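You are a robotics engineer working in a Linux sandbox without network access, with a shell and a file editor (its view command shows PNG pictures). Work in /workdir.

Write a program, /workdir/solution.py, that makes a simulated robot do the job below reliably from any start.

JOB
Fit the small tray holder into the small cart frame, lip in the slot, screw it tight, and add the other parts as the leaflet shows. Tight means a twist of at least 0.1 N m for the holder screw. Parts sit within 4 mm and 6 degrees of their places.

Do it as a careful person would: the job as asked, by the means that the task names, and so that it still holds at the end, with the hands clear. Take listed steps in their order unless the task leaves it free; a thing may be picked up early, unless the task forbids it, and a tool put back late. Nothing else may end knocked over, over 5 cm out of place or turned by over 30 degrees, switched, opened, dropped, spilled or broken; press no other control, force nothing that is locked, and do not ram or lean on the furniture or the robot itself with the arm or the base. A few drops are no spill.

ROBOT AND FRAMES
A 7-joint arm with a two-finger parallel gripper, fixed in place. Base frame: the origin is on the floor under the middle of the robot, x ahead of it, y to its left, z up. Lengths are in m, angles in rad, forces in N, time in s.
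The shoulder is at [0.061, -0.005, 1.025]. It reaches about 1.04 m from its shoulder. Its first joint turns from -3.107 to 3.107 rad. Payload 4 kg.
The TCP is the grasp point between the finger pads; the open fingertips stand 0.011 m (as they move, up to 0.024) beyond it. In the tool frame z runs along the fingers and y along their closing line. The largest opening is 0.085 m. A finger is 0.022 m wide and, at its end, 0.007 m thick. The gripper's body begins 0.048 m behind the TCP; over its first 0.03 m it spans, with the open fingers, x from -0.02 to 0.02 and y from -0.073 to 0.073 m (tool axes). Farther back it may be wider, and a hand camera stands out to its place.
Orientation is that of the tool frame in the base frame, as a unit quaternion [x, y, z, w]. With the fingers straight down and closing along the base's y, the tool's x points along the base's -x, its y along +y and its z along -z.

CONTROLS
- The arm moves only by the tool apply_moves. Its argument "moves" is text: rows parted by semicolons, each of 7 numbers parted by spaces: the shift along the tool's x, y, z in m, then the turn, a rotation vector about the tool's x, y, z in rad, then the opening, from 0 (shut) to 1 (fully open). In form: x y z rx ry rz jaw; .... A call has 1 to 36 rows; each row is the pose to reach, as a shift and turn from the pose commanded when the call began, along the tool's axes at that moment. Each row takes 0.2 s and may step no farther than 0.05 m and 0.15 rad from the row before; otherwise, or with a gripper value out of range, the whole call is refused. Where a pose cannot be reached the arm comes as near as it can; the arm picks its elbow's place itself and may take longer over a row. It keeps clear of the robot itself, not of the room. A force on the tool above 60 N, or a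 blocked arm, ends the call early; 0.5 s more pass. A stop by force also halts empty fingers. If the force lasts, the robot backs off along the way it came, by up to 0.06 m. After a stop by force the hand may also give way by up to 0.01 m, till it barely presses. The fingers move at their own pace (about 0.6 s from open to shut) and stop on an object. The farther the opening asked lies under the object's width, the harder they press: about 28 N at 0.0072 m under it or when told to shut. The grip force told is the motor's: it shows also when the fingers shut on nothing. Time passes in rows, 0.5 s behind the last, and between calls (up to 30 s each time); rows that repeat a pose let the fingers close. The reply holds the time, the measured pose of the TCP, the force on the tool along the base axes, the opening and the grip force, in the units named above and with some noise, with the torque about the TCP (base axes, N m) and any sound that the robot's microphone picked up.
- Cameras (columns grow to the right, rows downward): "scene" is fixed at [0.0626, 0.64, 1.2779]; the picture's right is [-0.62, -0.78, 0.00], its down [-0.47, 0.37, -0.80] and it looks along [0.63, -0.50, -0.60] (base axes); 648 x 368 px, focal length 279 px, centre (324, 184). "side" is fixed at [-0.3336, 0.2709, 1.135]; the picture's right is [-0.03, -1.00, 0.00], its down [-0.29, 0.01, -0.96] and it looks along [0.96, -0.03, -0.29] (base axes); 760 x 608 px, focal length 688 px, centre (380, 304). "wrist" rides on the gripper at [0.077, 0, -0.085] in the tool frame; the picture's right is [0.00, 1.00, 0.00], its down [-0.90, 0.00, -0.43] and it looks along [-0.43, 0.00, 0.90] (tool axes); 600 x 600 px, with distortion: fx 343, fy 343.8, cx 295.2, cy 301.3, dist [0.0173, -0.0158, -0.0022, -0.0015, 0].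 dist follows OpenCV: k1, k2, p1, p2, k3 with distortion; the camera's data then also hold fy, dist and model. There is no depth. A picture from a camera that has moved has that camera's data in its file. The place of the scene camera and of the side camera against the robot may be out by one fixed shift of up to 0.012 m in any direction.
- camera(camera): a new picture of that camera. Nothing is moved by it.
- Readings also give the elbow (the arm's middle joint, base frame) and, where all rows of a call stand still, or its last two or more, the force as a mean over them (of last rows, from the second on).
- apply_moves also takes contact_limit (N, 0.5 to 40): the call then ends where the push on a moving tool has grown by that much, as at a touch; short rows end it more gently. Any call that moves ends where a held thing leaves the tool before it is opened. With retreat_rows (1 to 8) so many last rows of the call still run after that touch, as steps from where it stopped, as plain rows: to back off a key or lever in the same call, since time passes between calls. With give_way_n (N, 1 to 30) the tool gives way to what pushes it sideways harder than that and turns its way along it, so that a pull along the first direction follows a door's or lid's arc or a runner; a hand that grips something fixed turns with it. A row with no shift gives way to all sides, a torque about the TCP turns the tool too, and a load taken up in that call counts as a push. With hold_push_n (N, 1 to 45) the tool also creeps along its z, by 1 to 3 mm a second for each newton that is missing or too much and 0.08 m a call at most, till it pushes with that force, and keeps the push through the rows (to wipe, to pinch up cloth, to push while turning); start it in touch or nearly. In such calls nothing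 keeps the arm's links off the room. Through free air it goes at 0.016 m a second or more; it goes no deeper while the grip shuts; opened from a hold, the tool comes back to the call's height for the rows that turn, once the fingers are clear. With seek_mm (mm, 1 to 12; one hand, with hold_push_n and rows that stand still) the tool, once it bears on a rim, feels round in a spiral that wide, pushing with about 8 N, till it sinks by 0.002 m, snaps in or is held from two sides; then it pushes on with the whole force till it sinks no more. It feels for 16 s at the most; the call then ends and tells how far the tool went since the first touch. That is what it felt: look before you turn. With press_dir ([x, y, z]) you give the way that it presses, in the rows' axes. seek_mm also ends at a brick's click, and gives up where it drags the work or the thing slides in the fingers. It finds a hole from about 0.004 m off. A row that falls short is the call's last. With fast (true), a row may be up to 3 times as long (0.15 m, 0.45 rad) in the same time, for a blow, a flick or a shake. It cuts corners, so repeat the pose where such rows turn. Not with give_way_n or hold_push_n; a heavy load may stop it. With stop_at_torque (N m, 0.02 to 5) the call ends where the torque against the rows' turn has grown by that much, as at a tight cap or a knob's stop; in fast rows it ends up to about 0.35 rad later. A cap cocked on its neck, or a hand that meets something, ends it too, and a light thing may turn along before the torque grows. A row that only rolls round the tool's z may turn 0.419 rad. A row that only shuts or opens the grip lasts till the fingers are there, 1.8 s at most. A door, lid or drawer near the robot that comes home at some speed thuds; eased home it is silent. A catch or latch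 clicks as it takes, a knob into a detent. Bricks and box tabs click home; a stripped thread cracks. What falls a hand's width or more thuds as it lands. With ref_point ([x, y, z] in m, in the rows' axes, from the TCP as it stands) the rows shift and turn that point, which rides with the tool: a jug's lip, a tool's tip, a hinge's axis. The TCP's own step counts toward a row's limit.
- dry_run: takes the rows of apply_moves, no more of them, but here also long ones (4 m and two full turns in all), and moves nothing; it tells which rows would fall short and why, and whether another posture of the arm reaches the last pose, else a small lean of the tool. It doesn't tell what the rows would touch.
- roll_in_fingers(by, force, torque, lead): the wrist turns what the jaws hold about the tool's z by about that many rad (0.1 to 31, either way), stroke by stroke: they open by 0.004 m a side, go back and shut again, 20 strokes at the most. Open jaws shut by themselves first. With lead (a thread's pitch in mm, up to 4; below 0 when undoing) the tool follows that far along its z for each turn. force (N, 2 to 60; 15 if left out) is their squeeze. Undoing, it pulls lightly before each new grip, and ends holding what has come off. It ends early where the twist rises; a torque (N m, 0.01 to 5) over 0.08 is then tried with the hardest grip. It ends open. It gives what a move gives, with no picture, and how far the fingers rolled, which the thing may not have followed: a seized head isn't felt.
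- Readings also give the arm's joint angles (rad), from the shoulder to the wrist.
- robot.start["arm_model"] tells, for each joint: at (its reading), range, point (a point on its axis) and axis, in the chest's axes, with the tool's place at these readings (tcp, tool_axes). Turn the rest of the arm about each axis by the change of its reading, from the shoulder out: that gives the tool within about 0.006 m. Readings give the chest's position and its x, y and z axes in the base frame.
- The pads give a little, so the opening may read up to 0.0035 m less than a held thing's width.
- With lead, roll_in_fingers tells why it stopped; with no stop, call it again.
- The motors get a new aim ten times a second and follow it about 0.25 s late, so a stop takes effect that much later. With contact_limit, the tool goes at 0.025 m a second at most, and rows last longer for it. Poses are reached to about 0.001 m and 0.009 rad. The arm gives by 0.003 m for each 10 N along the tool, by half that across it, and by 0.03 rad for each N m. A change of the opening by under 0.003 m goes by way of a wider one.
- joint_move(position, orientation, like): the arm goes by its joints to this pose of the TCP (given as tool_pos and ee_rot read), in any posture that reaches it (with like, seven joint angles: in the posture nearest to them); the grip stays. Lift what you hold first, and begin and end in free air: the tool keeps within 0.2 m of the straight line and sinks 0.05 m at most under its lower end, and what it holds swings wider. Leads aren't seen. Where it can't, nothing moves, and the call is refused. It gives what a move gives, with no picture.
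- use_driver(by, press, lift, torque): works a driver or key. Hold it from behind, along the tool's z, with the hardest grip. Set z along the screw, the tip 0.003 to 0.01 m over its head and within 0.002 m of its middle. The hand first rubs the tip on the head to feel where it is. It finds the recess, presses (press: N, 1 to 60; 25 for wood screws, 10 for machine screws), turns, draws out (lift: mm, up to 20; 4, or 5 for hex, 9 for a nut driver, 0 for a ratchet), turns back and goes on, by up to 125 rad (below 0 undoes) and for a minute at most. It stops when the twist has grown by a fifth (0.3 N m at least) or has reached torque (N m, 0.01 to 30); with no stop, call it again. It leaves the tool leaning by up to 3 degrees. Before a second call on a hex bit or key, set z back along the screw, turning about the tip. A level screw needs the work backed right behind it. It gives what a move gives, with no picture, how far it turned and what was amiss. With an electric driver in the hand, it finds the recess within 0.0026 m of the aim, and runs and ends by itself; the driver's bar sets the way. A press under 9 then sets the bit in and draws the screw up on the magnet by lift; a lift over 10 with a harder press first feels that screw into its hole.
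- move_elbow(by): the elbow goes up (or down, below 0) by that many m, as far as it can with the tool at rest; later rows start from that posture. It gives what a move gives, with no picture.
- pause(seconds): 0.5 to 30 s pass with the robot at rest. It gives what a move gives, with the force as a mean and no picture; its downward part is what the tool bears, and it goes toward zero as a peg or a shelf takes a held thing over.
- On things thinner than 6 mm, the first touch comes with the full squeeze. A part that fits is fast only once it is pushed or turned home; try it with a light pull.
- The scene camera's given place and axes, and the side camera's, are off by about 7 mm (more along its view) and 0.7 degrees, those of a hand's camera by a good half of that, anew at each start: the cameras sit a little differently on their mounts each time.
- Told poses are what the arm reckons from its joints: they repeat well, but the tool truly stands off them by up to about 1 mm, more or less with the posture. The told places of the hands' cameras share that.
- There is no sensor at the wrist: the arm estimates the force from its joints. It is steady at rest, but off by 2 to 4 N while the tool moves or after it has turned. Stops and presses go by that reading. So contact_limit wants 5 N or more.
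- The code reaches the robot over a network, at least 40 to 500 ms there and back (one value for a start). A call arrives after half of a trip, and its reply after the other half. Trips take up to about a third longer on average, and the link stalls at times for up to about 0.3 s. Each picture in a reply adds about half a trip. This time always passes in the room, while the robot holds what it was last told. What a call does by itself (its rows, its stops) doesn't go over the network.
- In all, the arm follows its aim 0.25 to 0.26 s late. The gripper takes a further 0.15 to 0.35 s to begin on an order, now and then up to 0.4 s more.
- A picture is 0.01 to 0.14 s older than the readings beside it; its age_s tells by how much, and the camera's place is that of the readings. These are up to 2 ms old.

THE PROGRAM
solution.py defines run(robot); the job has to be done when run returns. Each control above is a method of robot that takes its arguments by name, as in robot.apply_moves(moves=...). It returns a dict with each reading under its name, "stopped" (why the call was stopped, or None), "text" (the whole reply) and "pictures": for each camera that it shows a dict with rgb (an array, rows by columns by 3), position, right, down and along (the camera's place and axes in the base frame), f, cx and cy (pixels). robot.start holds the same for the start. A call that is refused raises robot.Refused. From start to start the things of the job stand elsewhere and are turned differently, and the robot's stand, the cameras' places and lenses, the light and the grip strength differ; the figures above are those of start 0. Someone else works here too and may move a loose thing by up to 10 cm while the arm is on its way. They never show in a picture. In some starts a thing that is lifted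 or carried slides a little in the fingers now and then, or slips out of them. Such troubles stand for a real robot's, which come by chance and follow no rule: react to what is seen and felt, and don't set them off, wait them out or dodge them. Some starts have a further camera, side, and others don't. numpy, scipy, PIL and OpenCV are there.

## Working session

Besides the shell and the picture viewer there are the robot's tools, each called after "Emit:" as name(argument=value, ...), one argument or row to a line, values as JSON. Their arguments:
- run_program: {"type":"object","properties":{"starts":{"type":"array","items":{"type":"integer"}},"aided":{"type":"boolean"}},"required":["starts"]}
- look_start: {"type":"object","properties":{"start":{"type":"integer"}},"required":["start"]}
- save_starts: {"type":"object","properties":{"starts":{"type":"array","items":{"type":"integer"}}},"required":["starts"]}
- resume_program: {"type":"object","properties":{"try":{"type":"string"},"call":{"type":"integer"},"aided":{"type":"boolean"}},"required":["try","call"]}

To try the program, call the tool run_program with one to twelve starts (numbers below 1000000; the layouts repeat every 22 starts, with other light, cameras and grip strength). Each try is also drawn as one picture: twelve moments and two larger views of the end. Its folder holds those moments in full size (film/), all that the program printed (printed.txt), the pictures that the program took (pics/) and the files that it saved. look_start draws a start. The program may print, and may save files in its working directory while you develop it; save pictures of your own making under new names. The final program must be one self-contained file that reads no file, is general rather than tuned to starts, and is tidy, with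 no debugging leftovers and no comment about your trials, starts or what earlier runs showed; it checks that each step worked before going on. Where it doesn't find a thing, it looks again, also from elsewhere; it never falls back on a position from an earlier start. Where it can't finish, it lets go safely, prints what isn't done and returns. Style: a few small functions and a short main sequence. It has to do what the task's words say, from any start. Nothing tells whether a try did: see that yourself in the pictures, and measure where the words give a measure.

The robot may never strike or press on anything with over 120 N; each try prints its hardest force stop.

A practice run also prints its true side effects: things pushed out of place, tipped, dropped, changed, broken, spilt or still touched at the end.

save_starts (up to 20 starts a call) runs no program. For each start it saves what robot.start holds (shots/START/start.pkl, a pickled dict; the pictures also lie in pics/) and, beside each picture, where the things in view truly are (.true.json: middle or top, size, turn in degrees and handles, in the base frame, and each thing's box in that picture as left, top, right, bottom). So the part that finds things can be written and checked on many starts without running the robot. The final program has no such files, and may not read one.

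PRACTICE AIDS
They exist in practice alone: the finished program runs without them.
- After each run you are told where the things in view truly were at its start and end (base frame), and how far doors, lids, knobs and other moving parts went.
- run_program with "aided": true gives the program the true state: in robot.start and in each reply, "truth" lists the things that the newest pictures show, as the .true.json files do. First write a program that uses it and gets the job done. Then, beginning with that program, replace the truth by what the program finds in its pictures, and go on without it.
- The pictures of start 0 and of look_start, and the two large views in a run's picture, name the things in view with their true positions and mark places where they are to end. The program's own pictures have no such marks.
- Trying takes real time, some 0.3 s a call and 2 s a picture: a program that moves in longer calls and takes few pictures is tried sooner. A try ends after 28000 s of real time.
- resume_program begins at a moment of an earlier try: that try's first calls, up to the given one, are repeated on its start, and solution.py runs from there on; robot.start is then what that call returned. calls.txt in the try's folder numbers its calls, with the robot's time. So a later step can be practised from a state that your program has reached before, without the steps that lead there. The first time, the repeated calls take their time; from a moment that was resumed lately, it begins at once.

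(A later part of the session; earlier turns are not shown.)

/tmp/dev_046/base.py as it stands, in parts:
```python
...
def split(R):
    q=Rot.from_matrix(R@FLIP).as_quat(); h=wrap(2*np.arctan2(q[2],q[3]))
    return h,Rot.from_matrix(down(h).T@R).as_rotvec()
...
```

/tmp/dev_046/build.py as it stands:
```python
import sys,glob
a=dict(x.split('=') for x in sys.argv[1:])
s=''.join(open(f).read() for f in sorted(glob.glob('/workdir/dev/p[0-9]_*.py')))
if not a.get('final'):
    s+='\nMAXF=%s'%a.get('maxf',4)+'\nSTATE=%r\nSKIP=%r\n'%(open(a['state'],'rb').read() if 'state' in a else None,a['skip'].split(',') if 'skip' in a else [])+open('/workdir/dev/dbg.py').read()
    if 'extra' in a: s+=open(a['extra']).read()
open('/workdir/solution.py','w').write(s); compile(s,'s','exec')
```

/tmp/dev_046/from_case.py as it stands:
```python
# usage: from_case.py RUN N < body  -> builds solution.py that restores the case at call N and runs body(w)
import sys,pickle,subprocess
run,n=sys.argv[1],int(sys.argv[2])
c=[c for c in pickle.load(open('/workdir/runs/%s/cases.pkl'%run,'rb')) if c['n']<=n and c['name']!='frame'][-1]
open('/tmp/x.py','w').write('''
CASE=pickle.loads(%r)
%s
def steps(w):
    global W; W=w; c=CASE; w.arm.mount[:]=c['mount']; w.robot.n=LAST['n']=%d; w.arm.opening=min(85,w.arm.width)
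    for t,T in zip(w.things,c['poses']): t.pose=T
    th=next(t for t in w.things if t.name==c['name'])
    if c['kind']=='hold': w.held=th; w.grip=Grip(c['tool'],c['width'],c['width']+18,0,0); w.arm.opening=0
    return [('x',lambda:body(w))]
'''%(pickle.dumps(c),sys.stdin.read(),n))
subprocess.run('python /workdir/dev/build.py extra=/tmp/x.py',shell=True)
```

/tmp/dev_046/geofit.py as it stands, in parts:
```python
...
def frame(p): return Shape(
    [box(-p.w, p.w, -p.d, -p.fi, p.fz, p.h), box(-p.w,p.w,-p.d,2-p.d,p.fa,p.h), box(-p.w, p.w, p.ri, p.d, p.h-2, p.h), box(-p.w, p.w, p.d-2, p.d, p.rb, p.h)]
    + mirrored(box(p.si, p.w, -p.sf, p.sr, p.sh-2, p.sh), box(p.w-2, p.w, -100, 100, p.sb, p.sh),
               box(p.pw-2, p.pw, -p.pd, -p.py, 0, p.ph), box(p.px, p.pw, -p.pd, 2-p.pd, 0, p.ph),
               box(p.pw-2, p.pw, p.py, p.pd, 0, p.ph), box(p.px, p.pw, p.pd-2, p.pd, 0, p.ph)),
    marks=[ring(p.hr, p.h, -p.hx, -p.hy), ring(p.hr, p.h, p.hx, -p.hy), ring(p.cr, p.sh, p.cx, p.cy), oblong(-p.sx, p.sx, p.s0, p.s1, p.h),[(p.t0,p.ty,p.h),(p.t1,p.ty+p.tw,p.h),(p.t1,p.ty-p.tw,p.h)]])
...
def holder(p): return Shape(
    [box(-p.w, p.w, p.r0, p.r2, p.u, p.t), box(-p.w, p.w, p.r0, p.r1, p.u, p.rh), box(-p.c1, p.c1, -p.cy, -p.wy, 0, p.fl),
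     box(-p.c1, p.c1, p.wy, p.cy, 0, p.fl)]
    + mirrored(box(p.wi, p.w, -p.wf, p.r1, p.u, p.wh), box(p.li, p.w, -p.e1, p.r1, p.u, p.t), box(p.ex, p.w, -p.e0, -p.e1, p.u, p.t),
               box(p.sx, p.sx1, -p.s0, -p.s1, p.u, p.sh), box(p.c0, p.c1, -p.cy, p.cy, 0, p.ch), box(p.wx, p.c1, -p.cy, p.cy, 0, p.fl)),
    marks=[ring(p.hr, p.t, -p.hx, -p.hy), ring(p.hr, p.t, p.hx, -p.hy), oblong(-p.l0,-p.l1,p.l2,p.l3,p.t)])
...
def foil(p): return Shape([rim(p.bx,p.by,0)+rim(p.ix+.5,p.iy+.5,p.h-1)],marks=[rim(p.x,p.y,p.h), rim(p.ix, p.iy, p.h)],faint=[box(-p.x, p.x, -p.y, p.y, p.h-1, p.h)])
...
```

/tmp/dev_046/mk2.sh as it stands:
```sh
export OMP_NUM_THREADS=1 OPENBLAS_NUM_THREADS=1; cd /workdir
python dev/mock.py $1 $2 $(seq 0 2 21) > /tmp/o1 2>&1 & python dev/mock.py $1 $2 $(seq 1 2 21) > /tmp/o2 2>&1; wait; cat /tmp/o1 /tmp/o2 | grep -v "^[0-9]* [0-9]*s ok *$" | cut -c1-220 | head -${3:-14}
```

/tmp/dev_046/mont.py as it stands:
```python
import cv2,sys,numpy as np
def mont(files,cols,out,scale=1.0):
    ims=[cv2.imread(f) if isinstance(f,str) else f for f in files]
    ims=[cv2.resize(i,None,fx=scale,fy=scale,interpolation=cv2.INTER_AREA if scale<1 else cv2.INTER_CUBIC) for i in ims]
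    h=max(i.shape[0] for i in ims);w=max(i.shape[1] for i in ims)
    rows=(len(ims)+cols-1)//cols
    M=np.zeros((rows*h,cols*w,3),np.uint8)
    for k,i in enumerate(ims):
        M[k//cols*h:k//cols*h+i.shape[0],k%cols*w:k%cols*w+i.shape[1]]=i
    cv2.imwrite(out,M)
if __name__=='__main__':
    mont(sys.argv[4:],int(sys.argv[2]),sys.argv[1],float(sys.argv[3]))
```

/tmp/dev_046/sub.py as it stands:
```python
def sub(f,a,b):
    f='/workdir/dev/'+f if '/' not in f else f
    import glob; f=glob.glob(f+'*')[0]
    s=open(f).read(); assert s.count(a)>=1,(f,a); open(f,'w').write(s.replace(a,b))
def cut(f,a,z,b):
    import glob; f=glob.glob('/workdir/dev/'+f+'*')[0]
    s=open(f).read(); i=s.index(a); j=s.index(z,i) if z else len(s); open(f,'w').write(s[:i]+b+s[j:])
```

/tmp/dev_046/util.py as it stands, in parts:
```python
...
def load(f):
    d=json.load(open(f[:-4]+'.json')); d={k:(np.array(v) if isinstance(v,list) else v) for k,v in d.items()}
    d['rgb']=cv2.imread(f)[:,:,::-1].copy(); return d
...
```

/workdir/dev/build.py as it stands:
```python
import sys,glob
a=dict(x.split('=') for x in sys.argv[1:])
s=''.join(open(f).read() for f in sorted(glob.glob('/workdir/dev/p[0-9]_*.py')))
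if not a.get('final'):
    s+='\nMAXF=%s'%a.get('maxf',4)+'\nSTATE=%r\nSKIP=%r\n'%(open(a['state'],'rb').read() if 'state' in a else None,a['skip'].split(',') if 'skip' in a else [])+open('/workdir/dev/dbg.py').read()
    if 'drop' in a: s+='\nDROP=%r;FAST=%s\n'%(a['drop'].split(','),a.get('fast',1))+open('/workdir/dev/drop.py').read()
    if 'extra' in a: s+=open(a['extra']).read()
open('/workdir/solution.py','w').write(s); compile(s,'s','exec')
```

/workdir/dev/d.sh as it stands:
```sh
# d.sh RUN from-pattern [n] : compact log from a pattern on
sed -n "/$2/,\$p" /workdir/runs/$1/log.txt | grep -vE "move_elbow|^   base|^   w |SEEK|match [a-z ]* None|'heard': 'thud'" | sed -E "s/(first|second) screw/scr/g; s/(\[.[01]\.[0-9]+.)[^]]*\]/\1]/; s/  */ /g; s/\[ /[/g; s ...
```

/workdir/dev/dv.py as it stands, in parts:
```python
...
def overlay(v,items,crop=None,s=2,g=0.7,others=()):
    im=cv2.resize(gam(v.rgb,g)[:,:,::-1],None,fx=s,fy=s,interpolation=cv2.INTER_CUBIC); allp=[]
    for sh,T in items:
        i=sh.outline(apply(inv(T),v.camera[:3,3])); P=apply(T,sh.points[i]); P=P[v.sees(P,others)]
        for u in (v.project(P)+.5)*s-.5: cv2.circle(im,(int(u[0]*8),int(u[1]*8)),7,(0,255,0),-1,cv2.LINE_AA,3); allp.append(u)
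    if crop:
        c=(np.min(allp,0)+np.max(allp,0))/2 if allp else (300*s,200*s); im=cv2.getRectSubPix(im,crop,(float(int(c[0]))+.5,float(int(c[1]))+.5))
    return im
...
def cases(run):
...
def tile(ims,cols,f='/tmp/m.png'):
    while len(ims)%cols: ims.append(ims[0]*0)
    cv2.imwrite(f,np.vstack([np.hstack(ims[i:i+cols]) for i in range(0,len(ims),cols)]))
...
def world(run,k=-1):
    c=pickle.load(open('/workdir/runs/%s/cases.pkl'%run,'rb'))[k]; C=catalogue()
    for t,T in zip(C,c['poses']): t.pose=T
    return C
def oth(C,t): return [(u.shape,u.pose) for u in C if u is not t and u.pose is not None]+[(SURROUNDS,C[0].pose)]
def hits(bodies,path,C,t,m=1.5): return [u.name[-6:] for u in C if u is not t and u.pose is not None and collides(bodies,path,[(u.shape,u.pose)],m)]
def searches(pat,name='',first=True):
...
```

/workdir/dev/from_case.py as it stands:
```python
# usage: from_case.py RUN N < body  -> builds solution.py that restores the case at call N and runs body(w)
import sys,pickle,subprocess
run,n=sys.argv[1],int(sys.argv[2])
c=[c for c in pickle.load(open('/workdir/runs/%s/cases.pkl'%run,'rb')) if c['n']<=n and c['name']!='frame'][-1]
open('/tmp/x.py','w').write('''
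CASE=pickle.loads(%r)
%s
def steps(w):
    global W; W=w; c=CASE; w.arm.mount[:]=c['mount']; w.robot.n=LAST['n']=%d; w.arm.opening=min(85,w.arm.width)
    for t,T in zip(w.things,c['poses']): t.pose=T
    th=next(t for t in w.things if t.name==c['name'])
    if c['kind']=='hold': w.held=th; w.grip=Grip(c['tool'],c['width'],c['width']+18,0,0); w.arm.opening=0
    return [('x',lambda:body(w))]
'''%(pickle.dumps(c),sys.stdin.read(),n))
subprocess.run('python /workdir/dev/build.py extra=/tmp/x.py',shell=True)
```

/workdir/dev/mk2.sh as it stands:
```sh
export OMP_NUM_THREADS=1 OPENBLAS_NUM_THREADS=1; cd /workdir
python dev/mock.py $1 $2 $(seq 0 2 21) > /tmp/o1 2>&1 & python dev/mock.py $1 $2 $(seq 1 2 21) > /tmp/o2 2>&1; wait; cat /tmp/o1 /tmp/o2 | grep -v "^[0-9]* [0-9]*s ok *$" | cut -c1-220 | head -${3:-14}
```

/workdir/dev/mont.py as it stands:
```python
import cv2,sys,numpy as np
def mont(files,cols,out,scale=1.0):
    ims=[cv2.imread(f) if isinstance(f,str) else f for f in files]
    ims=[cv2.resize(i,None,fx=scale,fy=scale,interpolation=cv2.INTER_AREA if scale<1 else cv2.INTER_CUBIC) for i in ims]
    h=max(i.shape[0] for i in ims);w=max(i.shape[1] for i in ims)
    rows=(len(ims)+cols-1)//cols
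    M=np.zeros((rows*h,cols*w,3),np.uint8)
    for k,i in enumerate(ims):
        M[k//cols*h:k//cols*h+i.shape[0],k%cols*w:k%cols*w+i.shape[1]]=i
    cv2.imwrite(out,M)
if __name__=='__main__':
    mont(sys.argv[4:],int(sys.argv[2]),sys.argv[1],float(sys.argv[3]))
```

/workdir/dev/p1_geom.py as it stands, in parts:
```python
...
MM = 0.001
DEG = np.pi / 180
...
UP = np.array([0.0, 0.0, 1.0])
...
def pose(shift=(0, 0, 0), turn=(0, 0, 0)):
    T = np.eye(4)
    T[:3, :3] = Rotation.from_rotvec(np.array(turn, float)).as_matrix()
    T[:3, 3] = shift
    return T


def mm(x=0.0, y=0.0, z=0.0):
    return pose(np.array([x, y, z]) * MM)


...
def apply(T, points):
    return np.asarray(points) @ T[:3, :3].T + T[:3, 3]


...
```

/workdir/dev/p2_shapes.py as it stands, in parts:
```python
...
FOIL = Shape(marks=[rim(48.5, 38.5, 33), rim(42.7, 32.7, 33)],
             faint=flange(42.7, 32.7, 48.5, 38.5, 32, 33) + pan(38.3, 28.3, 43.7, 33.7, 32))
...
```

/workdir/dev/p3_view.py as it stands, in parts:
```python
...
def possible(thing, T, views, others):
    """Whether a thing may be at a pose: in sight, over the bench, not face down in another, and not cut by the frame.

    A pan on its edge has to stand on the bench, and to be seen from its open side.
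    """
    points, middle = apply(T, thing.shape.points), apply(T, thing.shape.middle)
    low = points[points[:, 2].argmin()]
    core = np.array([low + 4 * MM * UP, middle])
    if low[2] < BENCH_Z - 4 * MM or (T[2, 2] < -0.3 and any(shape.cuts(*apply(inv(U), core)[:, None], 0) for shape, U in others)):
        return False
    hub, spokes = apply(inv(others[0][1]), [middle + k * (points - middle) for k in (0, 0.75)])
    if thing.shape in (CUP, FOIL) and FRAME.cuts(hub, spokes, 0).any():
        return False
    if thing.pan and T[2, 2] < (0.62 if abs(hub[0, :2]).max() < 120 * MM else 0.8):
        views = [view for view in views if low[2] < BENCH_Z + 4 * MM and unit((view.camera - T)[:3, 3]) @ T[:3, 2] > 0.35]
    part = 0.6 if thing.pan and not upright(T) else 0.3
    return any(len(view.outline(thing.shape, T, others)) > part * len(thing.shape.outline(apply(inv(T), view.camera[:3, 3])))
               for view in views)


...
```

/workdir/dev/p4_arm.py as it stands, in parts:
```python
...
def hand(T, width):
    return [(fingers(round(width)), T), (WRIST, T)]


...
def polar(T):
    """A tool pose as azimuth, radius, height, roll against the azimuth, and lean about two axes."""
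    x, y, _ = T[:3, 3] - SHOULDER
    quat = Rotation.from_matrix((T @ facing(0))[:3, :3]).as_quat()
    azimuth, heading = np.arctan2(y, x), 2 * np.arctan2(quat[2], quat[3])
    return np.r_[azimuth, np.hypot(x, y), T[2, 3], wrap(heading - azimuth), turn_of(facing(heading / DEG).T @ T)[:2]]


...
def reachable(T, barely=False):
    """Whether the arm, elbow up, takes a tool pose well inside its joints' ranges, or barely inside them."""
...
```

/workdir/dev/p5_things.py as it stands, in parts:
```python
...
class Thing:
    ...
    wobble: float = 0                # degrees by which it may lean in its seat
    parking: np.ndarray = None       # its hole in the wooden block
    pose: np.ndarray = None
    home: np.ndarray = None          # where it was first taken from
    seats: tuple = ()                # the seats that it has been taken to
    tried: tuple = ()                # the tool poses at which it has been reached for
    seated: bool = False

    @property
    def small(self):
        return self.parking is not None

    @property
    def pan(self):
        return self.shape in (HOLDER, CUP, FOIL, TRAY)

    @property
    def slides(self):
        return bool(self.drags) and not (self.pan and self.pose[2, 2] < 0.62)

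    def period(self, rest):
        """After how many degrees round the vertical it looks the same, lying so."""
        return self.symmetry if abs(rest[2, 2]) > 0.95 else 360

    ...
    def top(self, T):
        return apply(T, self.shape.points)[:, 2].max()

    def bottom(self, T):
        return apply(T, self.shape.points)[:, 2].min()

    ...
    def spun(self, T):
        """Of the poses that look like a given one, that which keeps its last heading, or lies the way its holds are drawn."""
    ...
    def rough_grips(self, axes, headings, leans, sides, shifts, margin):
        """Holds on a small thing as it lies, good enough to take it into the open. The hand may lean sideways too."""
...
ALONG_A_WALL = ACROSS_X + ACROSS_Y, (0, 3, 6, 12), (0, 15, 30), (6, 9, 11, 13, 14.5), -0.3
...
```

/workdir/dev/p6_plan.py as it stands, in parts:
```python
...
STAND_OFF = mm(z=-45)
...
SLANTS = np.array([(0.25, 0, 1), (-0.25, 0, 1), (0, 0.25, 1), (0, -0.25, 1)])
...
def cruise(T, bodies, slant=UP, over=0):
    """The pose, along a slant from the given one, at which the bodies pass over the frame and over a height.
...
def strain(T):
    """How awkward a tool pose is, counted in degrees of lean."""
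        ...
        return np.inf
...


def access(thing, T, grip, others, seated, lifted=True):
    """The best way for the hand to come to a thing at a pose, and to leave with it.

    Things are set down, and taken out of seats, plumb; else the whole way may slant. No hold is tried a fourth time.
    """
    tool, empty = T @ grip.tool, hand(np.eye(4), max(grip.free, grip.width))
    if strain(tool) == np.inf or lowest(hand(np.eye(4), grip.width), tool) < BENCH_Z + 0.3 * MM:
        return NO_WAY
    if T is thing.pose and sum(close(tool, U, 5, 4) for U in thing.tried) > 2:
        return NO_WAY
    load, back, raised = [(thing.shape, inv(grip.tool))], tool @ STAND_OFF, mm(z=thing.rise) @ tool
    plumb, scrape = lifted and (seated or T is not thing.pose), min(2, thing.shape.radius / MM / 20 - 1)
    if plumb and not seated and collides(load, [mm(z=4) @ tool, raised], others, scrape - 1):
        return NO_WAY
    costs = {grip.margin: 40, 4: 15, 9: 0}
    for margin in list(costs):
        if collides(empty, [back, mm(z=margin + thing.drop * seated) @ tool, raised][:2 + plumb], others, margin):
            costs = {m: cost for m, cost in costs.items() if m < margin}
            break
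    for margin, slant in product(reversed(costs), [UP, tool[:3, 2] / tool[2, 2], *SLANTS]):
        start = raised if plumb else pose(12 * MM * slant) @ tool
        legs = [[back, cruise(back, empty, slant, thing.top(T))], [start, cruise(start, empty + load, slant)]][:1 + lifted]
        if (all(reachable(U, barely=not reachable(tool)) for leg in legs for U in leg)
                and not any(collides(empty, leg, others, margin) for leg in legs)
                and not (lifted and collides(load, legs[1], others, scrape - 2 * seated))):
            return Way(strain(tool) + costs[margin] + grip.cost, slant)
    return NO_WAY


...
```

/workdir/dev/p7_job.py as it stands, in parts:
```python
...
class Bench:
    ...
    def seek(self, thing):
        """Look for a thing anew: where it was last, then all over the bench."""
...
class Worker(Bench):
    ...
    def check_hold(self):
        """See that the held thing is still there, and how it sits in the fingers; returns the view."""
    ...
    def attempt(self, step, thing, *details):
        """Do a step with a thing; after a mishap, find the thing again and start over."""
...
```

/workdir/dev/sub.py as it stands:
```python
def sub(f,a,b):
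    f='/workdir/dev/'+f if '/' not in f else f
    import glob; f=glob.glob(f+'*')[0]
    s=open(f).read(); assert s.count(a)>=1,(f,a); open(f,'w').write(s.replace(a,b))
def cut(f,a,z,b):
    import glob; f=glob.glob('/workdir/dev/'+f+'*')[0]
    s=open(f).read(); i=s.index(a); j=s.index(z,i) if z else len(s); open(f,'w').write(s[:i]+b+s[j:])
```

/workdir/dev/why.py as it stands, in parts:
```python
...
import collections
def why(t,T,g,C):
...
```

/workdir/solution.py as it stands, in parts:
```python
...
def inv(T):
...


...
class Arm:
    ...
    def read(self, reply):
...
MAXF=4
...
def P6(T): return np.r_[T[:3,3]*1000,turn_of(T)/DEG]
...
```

```bash
cd /workdir; tail -22 solution.py | cut -c1-140; cat > /tmp/a.py <<'E'
exec(open('/workdir/dev/why.py').read().split('for r in')[0])
C=world('061_start127'); F=C[0].pose
for t in C: print(t.name,P6(inv(F)@t.pose)[:3].round())
E
python /tmp/a.py
```

```text
    print('END calls',LAST['n'],RESULT or FAULTS)
RESULT=[]
def run2(robot):
    if 'tool_pos' not in robot.start: robot.start.update(robot.pause(seconds=.5))
    try: _run(Spy(robot))
    except Exception: print('\n'.join(l for l in traceback.format_exc().splitlines() if '^' not in l and ' in g' not in l and 'r=None' not i
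    pickle.dump(CASES,open('cases.pkl','wb')); print('END calls',LAST['n'],'cpu %.0f'%time.process_time(),FAULTS)

CASE=pickle.loads(b'\x80\x04\x95\xd4\x0e\x00\x00\x00\x00\x00\x00}\x94(\x8c\x04kind\x94\x8c\x06search\x94\x8c\x01n\x94M\x83\x01\x8c\x04name\x
def body(w):
    global MAXF; MAXF=1
    w.arm.opening=85; w.holder.seated=w.cup.seated=True
    for s in w.screws: s.seated=True
    w.foil.pose=w.frame.pose@mm(200,-20,100); w.seek(w.foil)
    w.attempt(w.put, w.foil, w.holder, mm(z=-25.3))

def steps(w):
    global W; W=w; c=CASE; w.arm.mount[:]=c['mount']; w.robot.n=LAST['n']=387; w.arm.opening=min(85,w.arm.width)
    for t,T in zip(w.things,c['poses']): t.pose=T
    th=next(t for t in w.things if t.name==c['name'])
    if c['kind']=='hold': w.held=th; w.grip=Grip(c['tool'],c['width'],c['width']+18,0,0); w.arm.opening=0
    return [('x',lambda:body(w))]
frame [0. 0. 0.]
block [-275.  100.    0.]
leaflet [ 56. 236.  -0.]
tray holder [-1.  1. 47.]
drip tray [-1.  1. 66.]
grease cup [-1.  1. 20.]
foil insert [-1.  0. 22.]
screwdriver [-437.  116.    5.]
strainer [-1.  1. 61.]
hose clip [106.   0.  77.]
first screw [-57. -99.  69.]
second screw [ 59. -99.  69.]
```

Emit:
resume_program(
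  try="061_start129",
  call=387,
  aided=true,
)

```text
start 129: the program ran to its end; ended at 1224 s after 9 calls; force stops 0; side effects: none; picture: runs/066_start129/film.png
truly, at the start (base frame, m): small tray holder middle [0.496, -0.002, 0.769], turned -88.0 degrees; grease cup middle [0.506, -0.491, 0.755], turned 138.0 degrees; foil insert middle [0.446, -0.701, 0.756], turned 54.0 degrees; small drip tray middle [0.719, -0.601, 0.763], turned -116.0 degrees; drain strainer middle [0.595, -0.236, 0.754], turned 122.0 degrees; holder screw middle [0.63, 0.032, 0.751], turned 68.0 degrees; holder screw middle [0.741, 0.052, 0.751], turned -90.0 degrees; hose clip middle [0.743, 0.093, 0.749], turned 177.0 degrees; cross screwdriver middle [0.629, 0.188, 0.755], turned -1.0 degrees
truly, at the end (base frame, m): small tray holder middle [0.577, -0.255, 0.816], turned -90.0 degrees; grease cup middle [0.581, -0.257, 0.776], turned 90.0 degrees; foil insert middle [0.563, -0.408, 0.782], turned 90.0 degrees; small drip tray middle [0.719, -0.601, 0.763], turned -116.0 degrees; drain strainer middle [0.679, -0.049, 0.761], turned 151.0 degrees; holder screw middle [0.48, -0.314, 0.82], turned 144.0 degrees; hose clip middle [0.743, 0.093, 0.749], turned 177.0 degrees
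END calls 396 ['@396 the hand cannot get at the foil insert', 'CRASH']
```

```bash
cd /workdir; sh dev/d.sh $(ls runs | tail -1) "." 30 170
```

```text
 match foil insert [135 -15 36] y0 t64 0.82/0.30 alt [141 -13 0] y177 t0 0.23/0.34 TRUE d[0] t64
 @396 FAULT the hand cannot get at the foil insert 
 w.attempt(w.put, w.foil, w.holder, mm(z=-25.3))
 File "solution.py", line 1500, in attempt
 self.make_room(thing)
 File "solution.py", line 1440, in make_room
 self.seek(other)
 b=before(s,*a,**k) if before else None
 File "solution.py", line 1652, in _stop
 if len(FAULTS)>=MAXF: raise RuntimeError(dev stop)
RuntimeError: dev stop
END calls 396 cpu 21 [@396 the hand cannot get at the foil insert, CRASH]
```

```bash
cd /workdir; cat > /tmp/a.py <<'E'
exec(open('/workdir/dev/why.py').read().split('for r in')[0])
c=searches('066_start129','foil',False)[-1] if 0 else None
c=NS(**pickle.load(open('runs/066_start129/cases.pkl','rb'))[-1]); C=world('066_start129'); t=C[6]; F=C[0].pose; t.pose=t.spun(c.match[0]); O=oth(C,t)
print(P6(inv(F)@t.pose),t.bottom(t.pose),hits([(t.shape,t.pose)],[np.eye(4)]*2,C,t,0))
for g in t.grips:
    w=why(t,t.pose,g,C); T=t.pose@g.tool
    if g.cost>100: print(w,P6(g.tool)[[0,2]].round(),(polar(T)[3:]/DEG).round(),strain(T),[reachable(U,True) for U in (T@STAND_OFF,cruise(T@STAND_OFF,hand(np.eye(4),85),UP,t.top(t.pose)))],apply(inv(F)@t.pose,FOIL.points)[:,0].min())
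E
python /tmp/a.py
```

```text
[135.92 -15.86  36.37   0.06  64.66   0.18] 0.741691389495083 ['frame']
reach [-20.  43.] [ -50.    0. -110.] inf [False, False] 0.11947033146650173
come [-40.  43.] [-51.   0. -20.] 20.831128650947655 [False, np.True_] 0.11947033146650173
come [-40.  43.] [129.  -0.  20.] 27.299433464540513 [False, np.True_] 0.11947033146650173
reach [-20.  43.] [130.  -0. 110.] inf [False, False] 0.11947033146650173
reach [-18.  40.] [ -50.    0. -123.] inf [False, False] 0.11947033146650173
lift [-42.  40.] [-51.   0.  -7.] 7.842750571599263 [np.True_, np.True_] 0.11947033146650173
lift [-42.  40.] [129.  -0.   7.] 14.273261427635253 [np.True_, np.True_] 0.11947033146650173
reach [-18.  40.] [130.  -0. 123.] inf [False, False] 0.11947033146650173
reach [40. 43.] [ -48.    0. -110.] inf [False, False] 0.11947033146650173
reach [20. 43.] [-49.   0. -20.] inf [False, False] 0.11947033146650173
reach [20. 43.] [131.  -0.  20.] inf [False, False] 0.11947033146650173
reach [40. 43.] [132.  -0. 110.] inf [False, False] 0.11947033146650173
reach [42. 40.] [ -48.    0. -123.] inf [False, False] 0.11947033146650173
lift [18. 40.] [-49.   0.  -7.] 7.764206919281358 [np.True_, np.True_] 0.11947033146650173
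lift [18. 40.] [131.  -0.   7.] 14.477200708644691 [np.True_, np.True_] 0.11947033146650173
reach [42. 40.] [132.  -0. 123.] inf [False, False] 0.11947033146650173
```

```bash
cd /workdir; cat > /tmp/e.py <<'E'
exec(open('/workdir/dev/sub.py').read())
sub('p6','''    plumb, scrape = lifted and (seated or T is not thing.pose), min(2, thing.shape.radius / MM / 20 - 1)
''','''    plumb = lifted and (seated or T is not thing.pose)
    scrape = -0.9 if thing.on_edge(T) else min(2, thing.shape.radius / MM / 20 - 1)
''')
cut('p5','''    @property
    def slides''','    def period','''    @property
    def slides(self):
        return bool(self.drags) and not self.on_edge(self.pose)

    def on_edge(self, T):
        return self.pan and T[2, 2] < 0.62

''')
sub('p3','''if thing.pan and T[2, 2] < (0.62 if abs(hub[0, :2]).max() < 120 * MM else 0.8):''','''if thing.on_edge(T) or (thing.pan and T[2, 2] < 0.8 and abs(hub[0, :2]).max() > 120 * MM):''')
E
python /tmp/e.py; python /tmp/a.py | grep -v ^reach | cut -c1-60; python dev/from_case.py 061_start129 387 <<'E'
def body(w):
    global MAXF; MAXF=1
    w.arm.opening=85; w.holder.seated=w.cup.seated=True
    for s in w.screws: s.seated=True
    w.foil.pose=w.frame.pose@mm(200,-20,100); w.seek(w.foil)
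    w.attempt(w.put, w.foil, w.holder, mm(z=-25.3))
E
```

```text
[135.92 -15.86  36.37   0.06  64.66   0.18] 0.74169138949508
come [-40.  43.] [-51.   0. -20.] 20.831128650947655 [False,
come [-40.  43.] [129.  -0.  20.] 27.299433464540513 [False,
ok [-42.  40.] [-51.   0.  -7.] 7.842750571599263 [np.True_,
ok [-42.  40.] [129.  -0.   7.] 14.273261427635253 [np.True_
ok [18. 40.] [-49.   0.  -7.] 7.764206919281358 [np.True_, n
ok [18. 40.] [131.  -0.   7.] 14.477200708644691 [np.True_, 
```

Emit:
resume_program(
  try="061_start129",
  call=387,
  aided=true,
)

```text
start 129: the program ran to its end; ended at 1267 s after 20 calls; force stops 0; side effects: none; picture: runs/067_start129/film.png
truly, at the start (base frame, m): small tray holder middle [0.496, -0.002, 0.769], turned -88.0 degrees; grease cup middle [0.506, -0.491, 0.755], turned 138.0 degrees; foil insert middle [0.446, -0.701, 0.756], turned 54.0 degrees; small drip tray middle [0.719, -0.601, 0.763], turned -116.0 degrees; drain strainer middle [0.595, -0.236, 0.754], turned 122.0 degrees; holder screw middle [0.63, 0.032, 0.751], turned 68.0 degrees; holder screw middle [0.741, 0.052, 0.751], turned -90.0 degrees; hose clip middle [0.743, 0.093, 0.749], turned 177.0 degrees; cross screwdriver middle [0.629, 0.188, 0.755], turned -1.0 degrees
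truly, at the end (base frame, m): small tray holder middle [0.577, -0.255, 0.816], turned -90.0 degrees; grease cup middle [0.581, -0.257, 0.776], turned 90.0 degrees; foil insert middle [0.573, -0.411, 0.781], turned 90.0 degrees; small drip tray middle [0.719, -0.601, 0.763], turned -116.0 degrees; drain strainer middle [0.679, -0.049, 0.761], turned 151.0 degrees; holder screw middle [0.48, -0.198, 0.82], turned 27.0 degrees; holder screw middle [0.48, -0.314, 0.82], turned 144.0 degrees; hose clip middle [0.743, 0.093, 0.749], turned 177.0 degrees; grease catcher leaflet middle [0.863, -0.216, 0.873], turned -94.0 degrees; liners carton middle [0.952, -0.696, 0.805], turned -88.0 degrees
END calls 407 ['@407 the foil insert left the fingers', 'CRASH']
```

```bash
cd /workdir; sh dev/d.sh $(ls runs | tail -1) "." 30 170
```

```text
 match foil insert [135 -15 35] y-0 t64 0.81/0.30 alt [141 -13 0] y176 t0 0.24/0.34 TRUE d[0] t64
 @396 pick foil insert [135 -15 35] y-0 t64 [-49 0 -7] w 77
 @399 confirm foil insert 0.92 [137 -16 35] y-1 t64 TRUE d[-0 0 -0] t64
 @407 FAULT the foil insert left the fingers 
 @407 hold foil insert w76 [0.17] [0 0 0 0 -0 0] TRUE d[-63 9 -97] t58
turn [(x,lambda:body(w))]
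 File "solution.py", line 1711, in body
 w.attempt(w.put, w.foil, w.holder, mm(z=-25.3))
 File "solution.py", line 1505, in attempt
 self.seek(thing)
 b=before(s,*a,**k) if before else None
 File "solution.py", line 1656, in _stop
 if len(FAULTS)>=MAXF: raise RuntimeError(dev stop)
RuntimeError: dev stop
END calls 407 cpu 16 [@407 the foil insert left the fingers, CRASH]
```

```bash
cd /workdir; grep -A3 "@399" runs/067_start129/log.txt | cut -c1-200; cat > /tmp/a.py <<'E'
exec(open('/workdir/dev/dv.py').read())
L=cases('067_start129'); tile([overlay(c.view(),[(c.shape,c.T)],None,1,others=c.others) for c in L],2)
E
python /tmp/a.py
```

```text
   @399 confirm foil insert 0.92 moved [ 0.5 -0.5  1.1  0.2 -0.  -0.1] [137.1 -16.3  35.3] y-1 t64.6 TRUE d[-0.6  0.3 -0.4] t64
   w 76.8 f 0.8
    @406 move_elbow [217.8   2.8 163.4] [-0.9, -2.2, 1.7] 0.0764 {'out of reach, approached as far as the arm can': 'row 1'}
  @407 FAULT the foil insert left the fingers 
```

View /tmp/m.png

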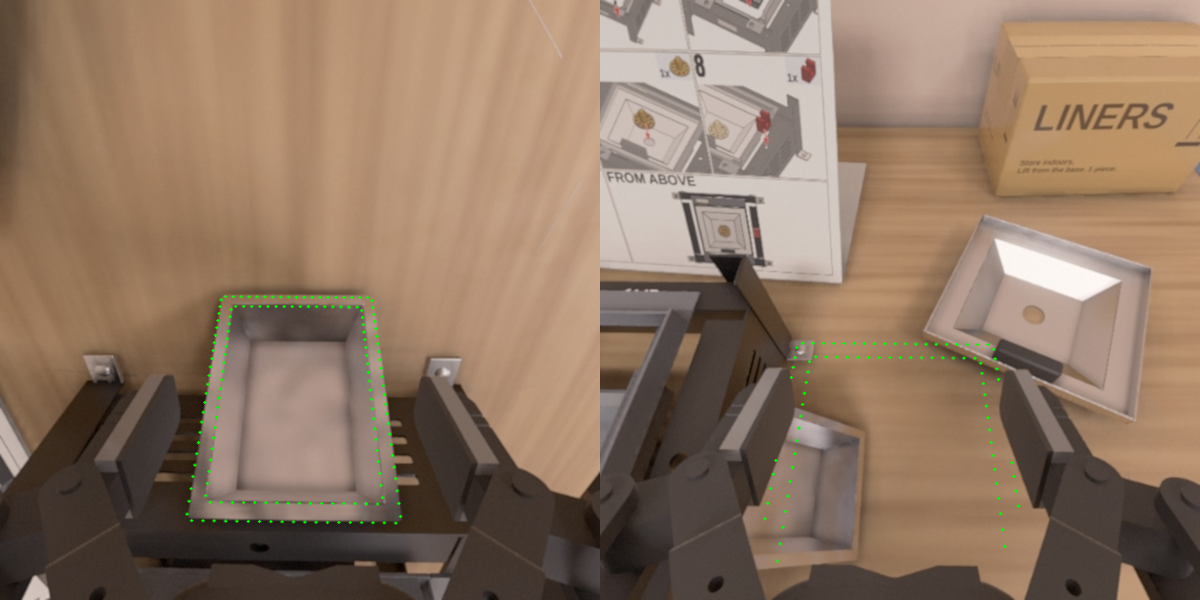

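```bash
cd /workdir; grep -h "^   w 7[67]" runs/061_start*/log.txt | tr -d '\n' | tr -s ' '; echo; cat > /tmp/e.py <<'E'
exec(open('/workdir/dev/sub.py').read())
sub('p6','''    for margin, slant in product(reversed(costs), [UP, tool[:3, 2] / tool[2, 2], *SLANTS]):''',
'''    slants = [UP + T[:3, 2] * (k, k, 0) for k in (0.5, 0.25, 0.1) if thing.on_edge(T)] + [UP, tool[:3, 2] / tool[2, 2], *SLANTS]
    for margin, slant in product(reversed(costs), slants):''')
E
python /tmp/e.py; python dev/from_case.py 061_start129 387 <<'E'
def body(w):
    global MAXF; MAXF=1
    w.arm.opening=85; w.holder.seated=w.cup.seated=True
    for s in w.screws: s.seated=True
    w.foil.pose=w.frame.pose@mm(200,-20,100); w.seek(w.foil)
    _l=w.lift
    def lift(s): print(s); _l(s); w.check_hold()
    w.lift=lift
    w.attempt(w.put, w.foil, w.holder, mm(z=-25.3))
E
```

```text
 w 76.8 f 0.7 w 76.7 f 1.2 w 76.8 f 1.4 w 76.8 f 0.8 w 76.8 f 1.1 w 76.8 f 0.5 w 76.5 f 0.9 w 76.8 f 1.1 w 76.7 f 1.1 w 76.8 f 0.7 w 77.0 f 1.2
```

Emit:
resume_program(
  try="061_start129",
  call=387,
  aided=true,
)

```text
start 129: the program ran to its end; ended at 1262 s after 20 calls; force stops 0; side effects: none; picture: runs/068_start129/film.png
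truly, at the start (base frame, m): small tray holder middle [0.496, -0.002, 0.769], turned -88.0 degrees; grease cup middle [0.506, -0.491, 0.755], turned 138.0 degrees; foil insert middle [0.446, -0.701, 0.756], turned 54.0 degrees; small drip tray middle [0.719, -0.601, 0.763], turned -116.0 degrees; drain strainer middle [0.595, -0.236, 0.754], turned 122.0 degrees; holder screw middle [0.63, 0.032, 0.751], turned 68.0 degrees; holder screw middle [0.741, 0.052, 0.751], turned -90.0 degrees; hose clip middle [0.743, 0.093, 0.749], turned 177.0 degrees; cross screwdriver middle [0.629, 0.188, 0.755], turned -1.0 degrees
truly, at the end (base frame, m): small tray holder middle [0.577, -0.255, 0.816], turned -90.0 degrees; grease cup middle [0.581, -0.257, 0.776], turned 90.0 degrees; foil insert middle [0.567, -0.438, 0.756], turned 99.0 degrees; small drip tray middle [0.719, -0.601, 0.763], turned -116.0 degrees; holder screw middle [0.48, -0.198, 0.82], turned 27.0 degrees; holder screw middle [0.48, -0.314, 0.82], turned 144.0 degrees; hose clip middle [0.743, 0.093, 0.749], turned 177.0 degrees; grease catcher leaflet middle [0.863, -0.216, 0.873], turned -94.0 degrees; liners carton middle [0.952, -0.696, 0.805], turned -88.0 degrees
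END calls 407 ['@407 the foil insert left the fingers', 'CRASH']
```

```bash
cd /workdir; sh dev/d.sh $(ls runs | tail -1) "." 22 170
```

```text
 match foil insert [135 -15 35] y-0 t64 0.84/0.30 alt [140 -14 0] y178 t0 0.26/0.34 TRUE d[0] t64
 @396 pick foil insert [135 -15 35] y-0 t64 [-49 0 -7] w 77
 @401 confirm foil insert 0.91 [137 -16 35] y-0 t64 TRUE d[-1 0 -0] t64
[-0 -0 1]
 @407 FAULT the foil insert left the fingers 
 @407 hold foil insert w76 [0.14] [0 0 0 0 -0 -0] TRUE d[-25 4 -146] t0
turn [(x,lambda:body(w))]
 File "solution.py", line 1715, in body
 w.attempt(w.put, w.foil, w.holder, mm(z=-25.3))
 File "solution.py", line 1506, in attempt
 self.seek(thing)
 b=before(s,*a,**k) if before else None
 File "solution.py", line 1657, in _stop
 if len(FAULTS)>=MAXF: raise RuntimeError(dev stop)
RuntimeError: dev stop
END calls 407 cpu 15 [@407 the foil insert left the fingers, CRASH]
```

```bash
cd /workdir; python dev/build.py maxf=1; time sh dev/mk2.sh 2>&1 | cut -c1-250
```

```text
16 91s ['Stopped: the hand cannot get at the second screw. Not done: '] ['@18 the hand cannot get at the second screw']  [-49.2 122.3   0. ] y-0 t0.0 
7 24s ok  ['reach@164', 'reach@170'] 
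real	4m27.833s
user	7m22.:00s
sys	0m5.072s
```

```bash
cd /workdir; cat > /tmp/a.py <<'E'
exec(open('/workdir/dev/why.py').read().split('for r in')[0])
for r in ('061_start16','061_start38','061_start82','061_start126'):
    L=pickle.load(open('runs/%s/cases.pkl'%r,'rb')); k=[i for i,c in enumerate(L) if c['name']=='second screw'][0]
    C=world(r,k); F=C[0].pose
    t=[t for t in C[10:] if abs(P6(inv(F)@t.pose)[1]-122)<4]
    if not t: k=[i for i,c in enumerate(L) if c['name']=='first screw'][0]; C=world(r,k); t=[C[10]]
    t=t[0]; print(r,P6(inv(F)@t.pose)[:2],dict(collections.Counter(why(t,t.pose,g,C) for g in t.rough_grips(F,*ALONG_A_WALL))))
E
python /tmp/a.py; python dev/build.py maxf=20; python dev/mock.py 13 | head -3
```

```text
061_start16 [-49.03 122.4 ] {'reach': 794, 'hand frame,eaflet': 46, 'hand frame': 539, 'hand eaflet': 3, 'ok': 2}
061_start38 [-48.78 122.85] {'reach': 800, 'hand frame,eaflet': 49, 'hand frame': 530, 'hand eaflet': 3, 'ok': 2}
061_start82 [-49.2  122.68] {'reach': 794, 'hand frame,eaflet': 47, 'hand frame': 538, 'hand eaflet': 3, 'ok': 2}
061_start126 [-49.12 122.76] {'reach': 809, 'hand frame,eaflet': 47, 'hand frame': 524, 'hand eaflet': 2, 'ok': 2}
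13 11s ok   
```

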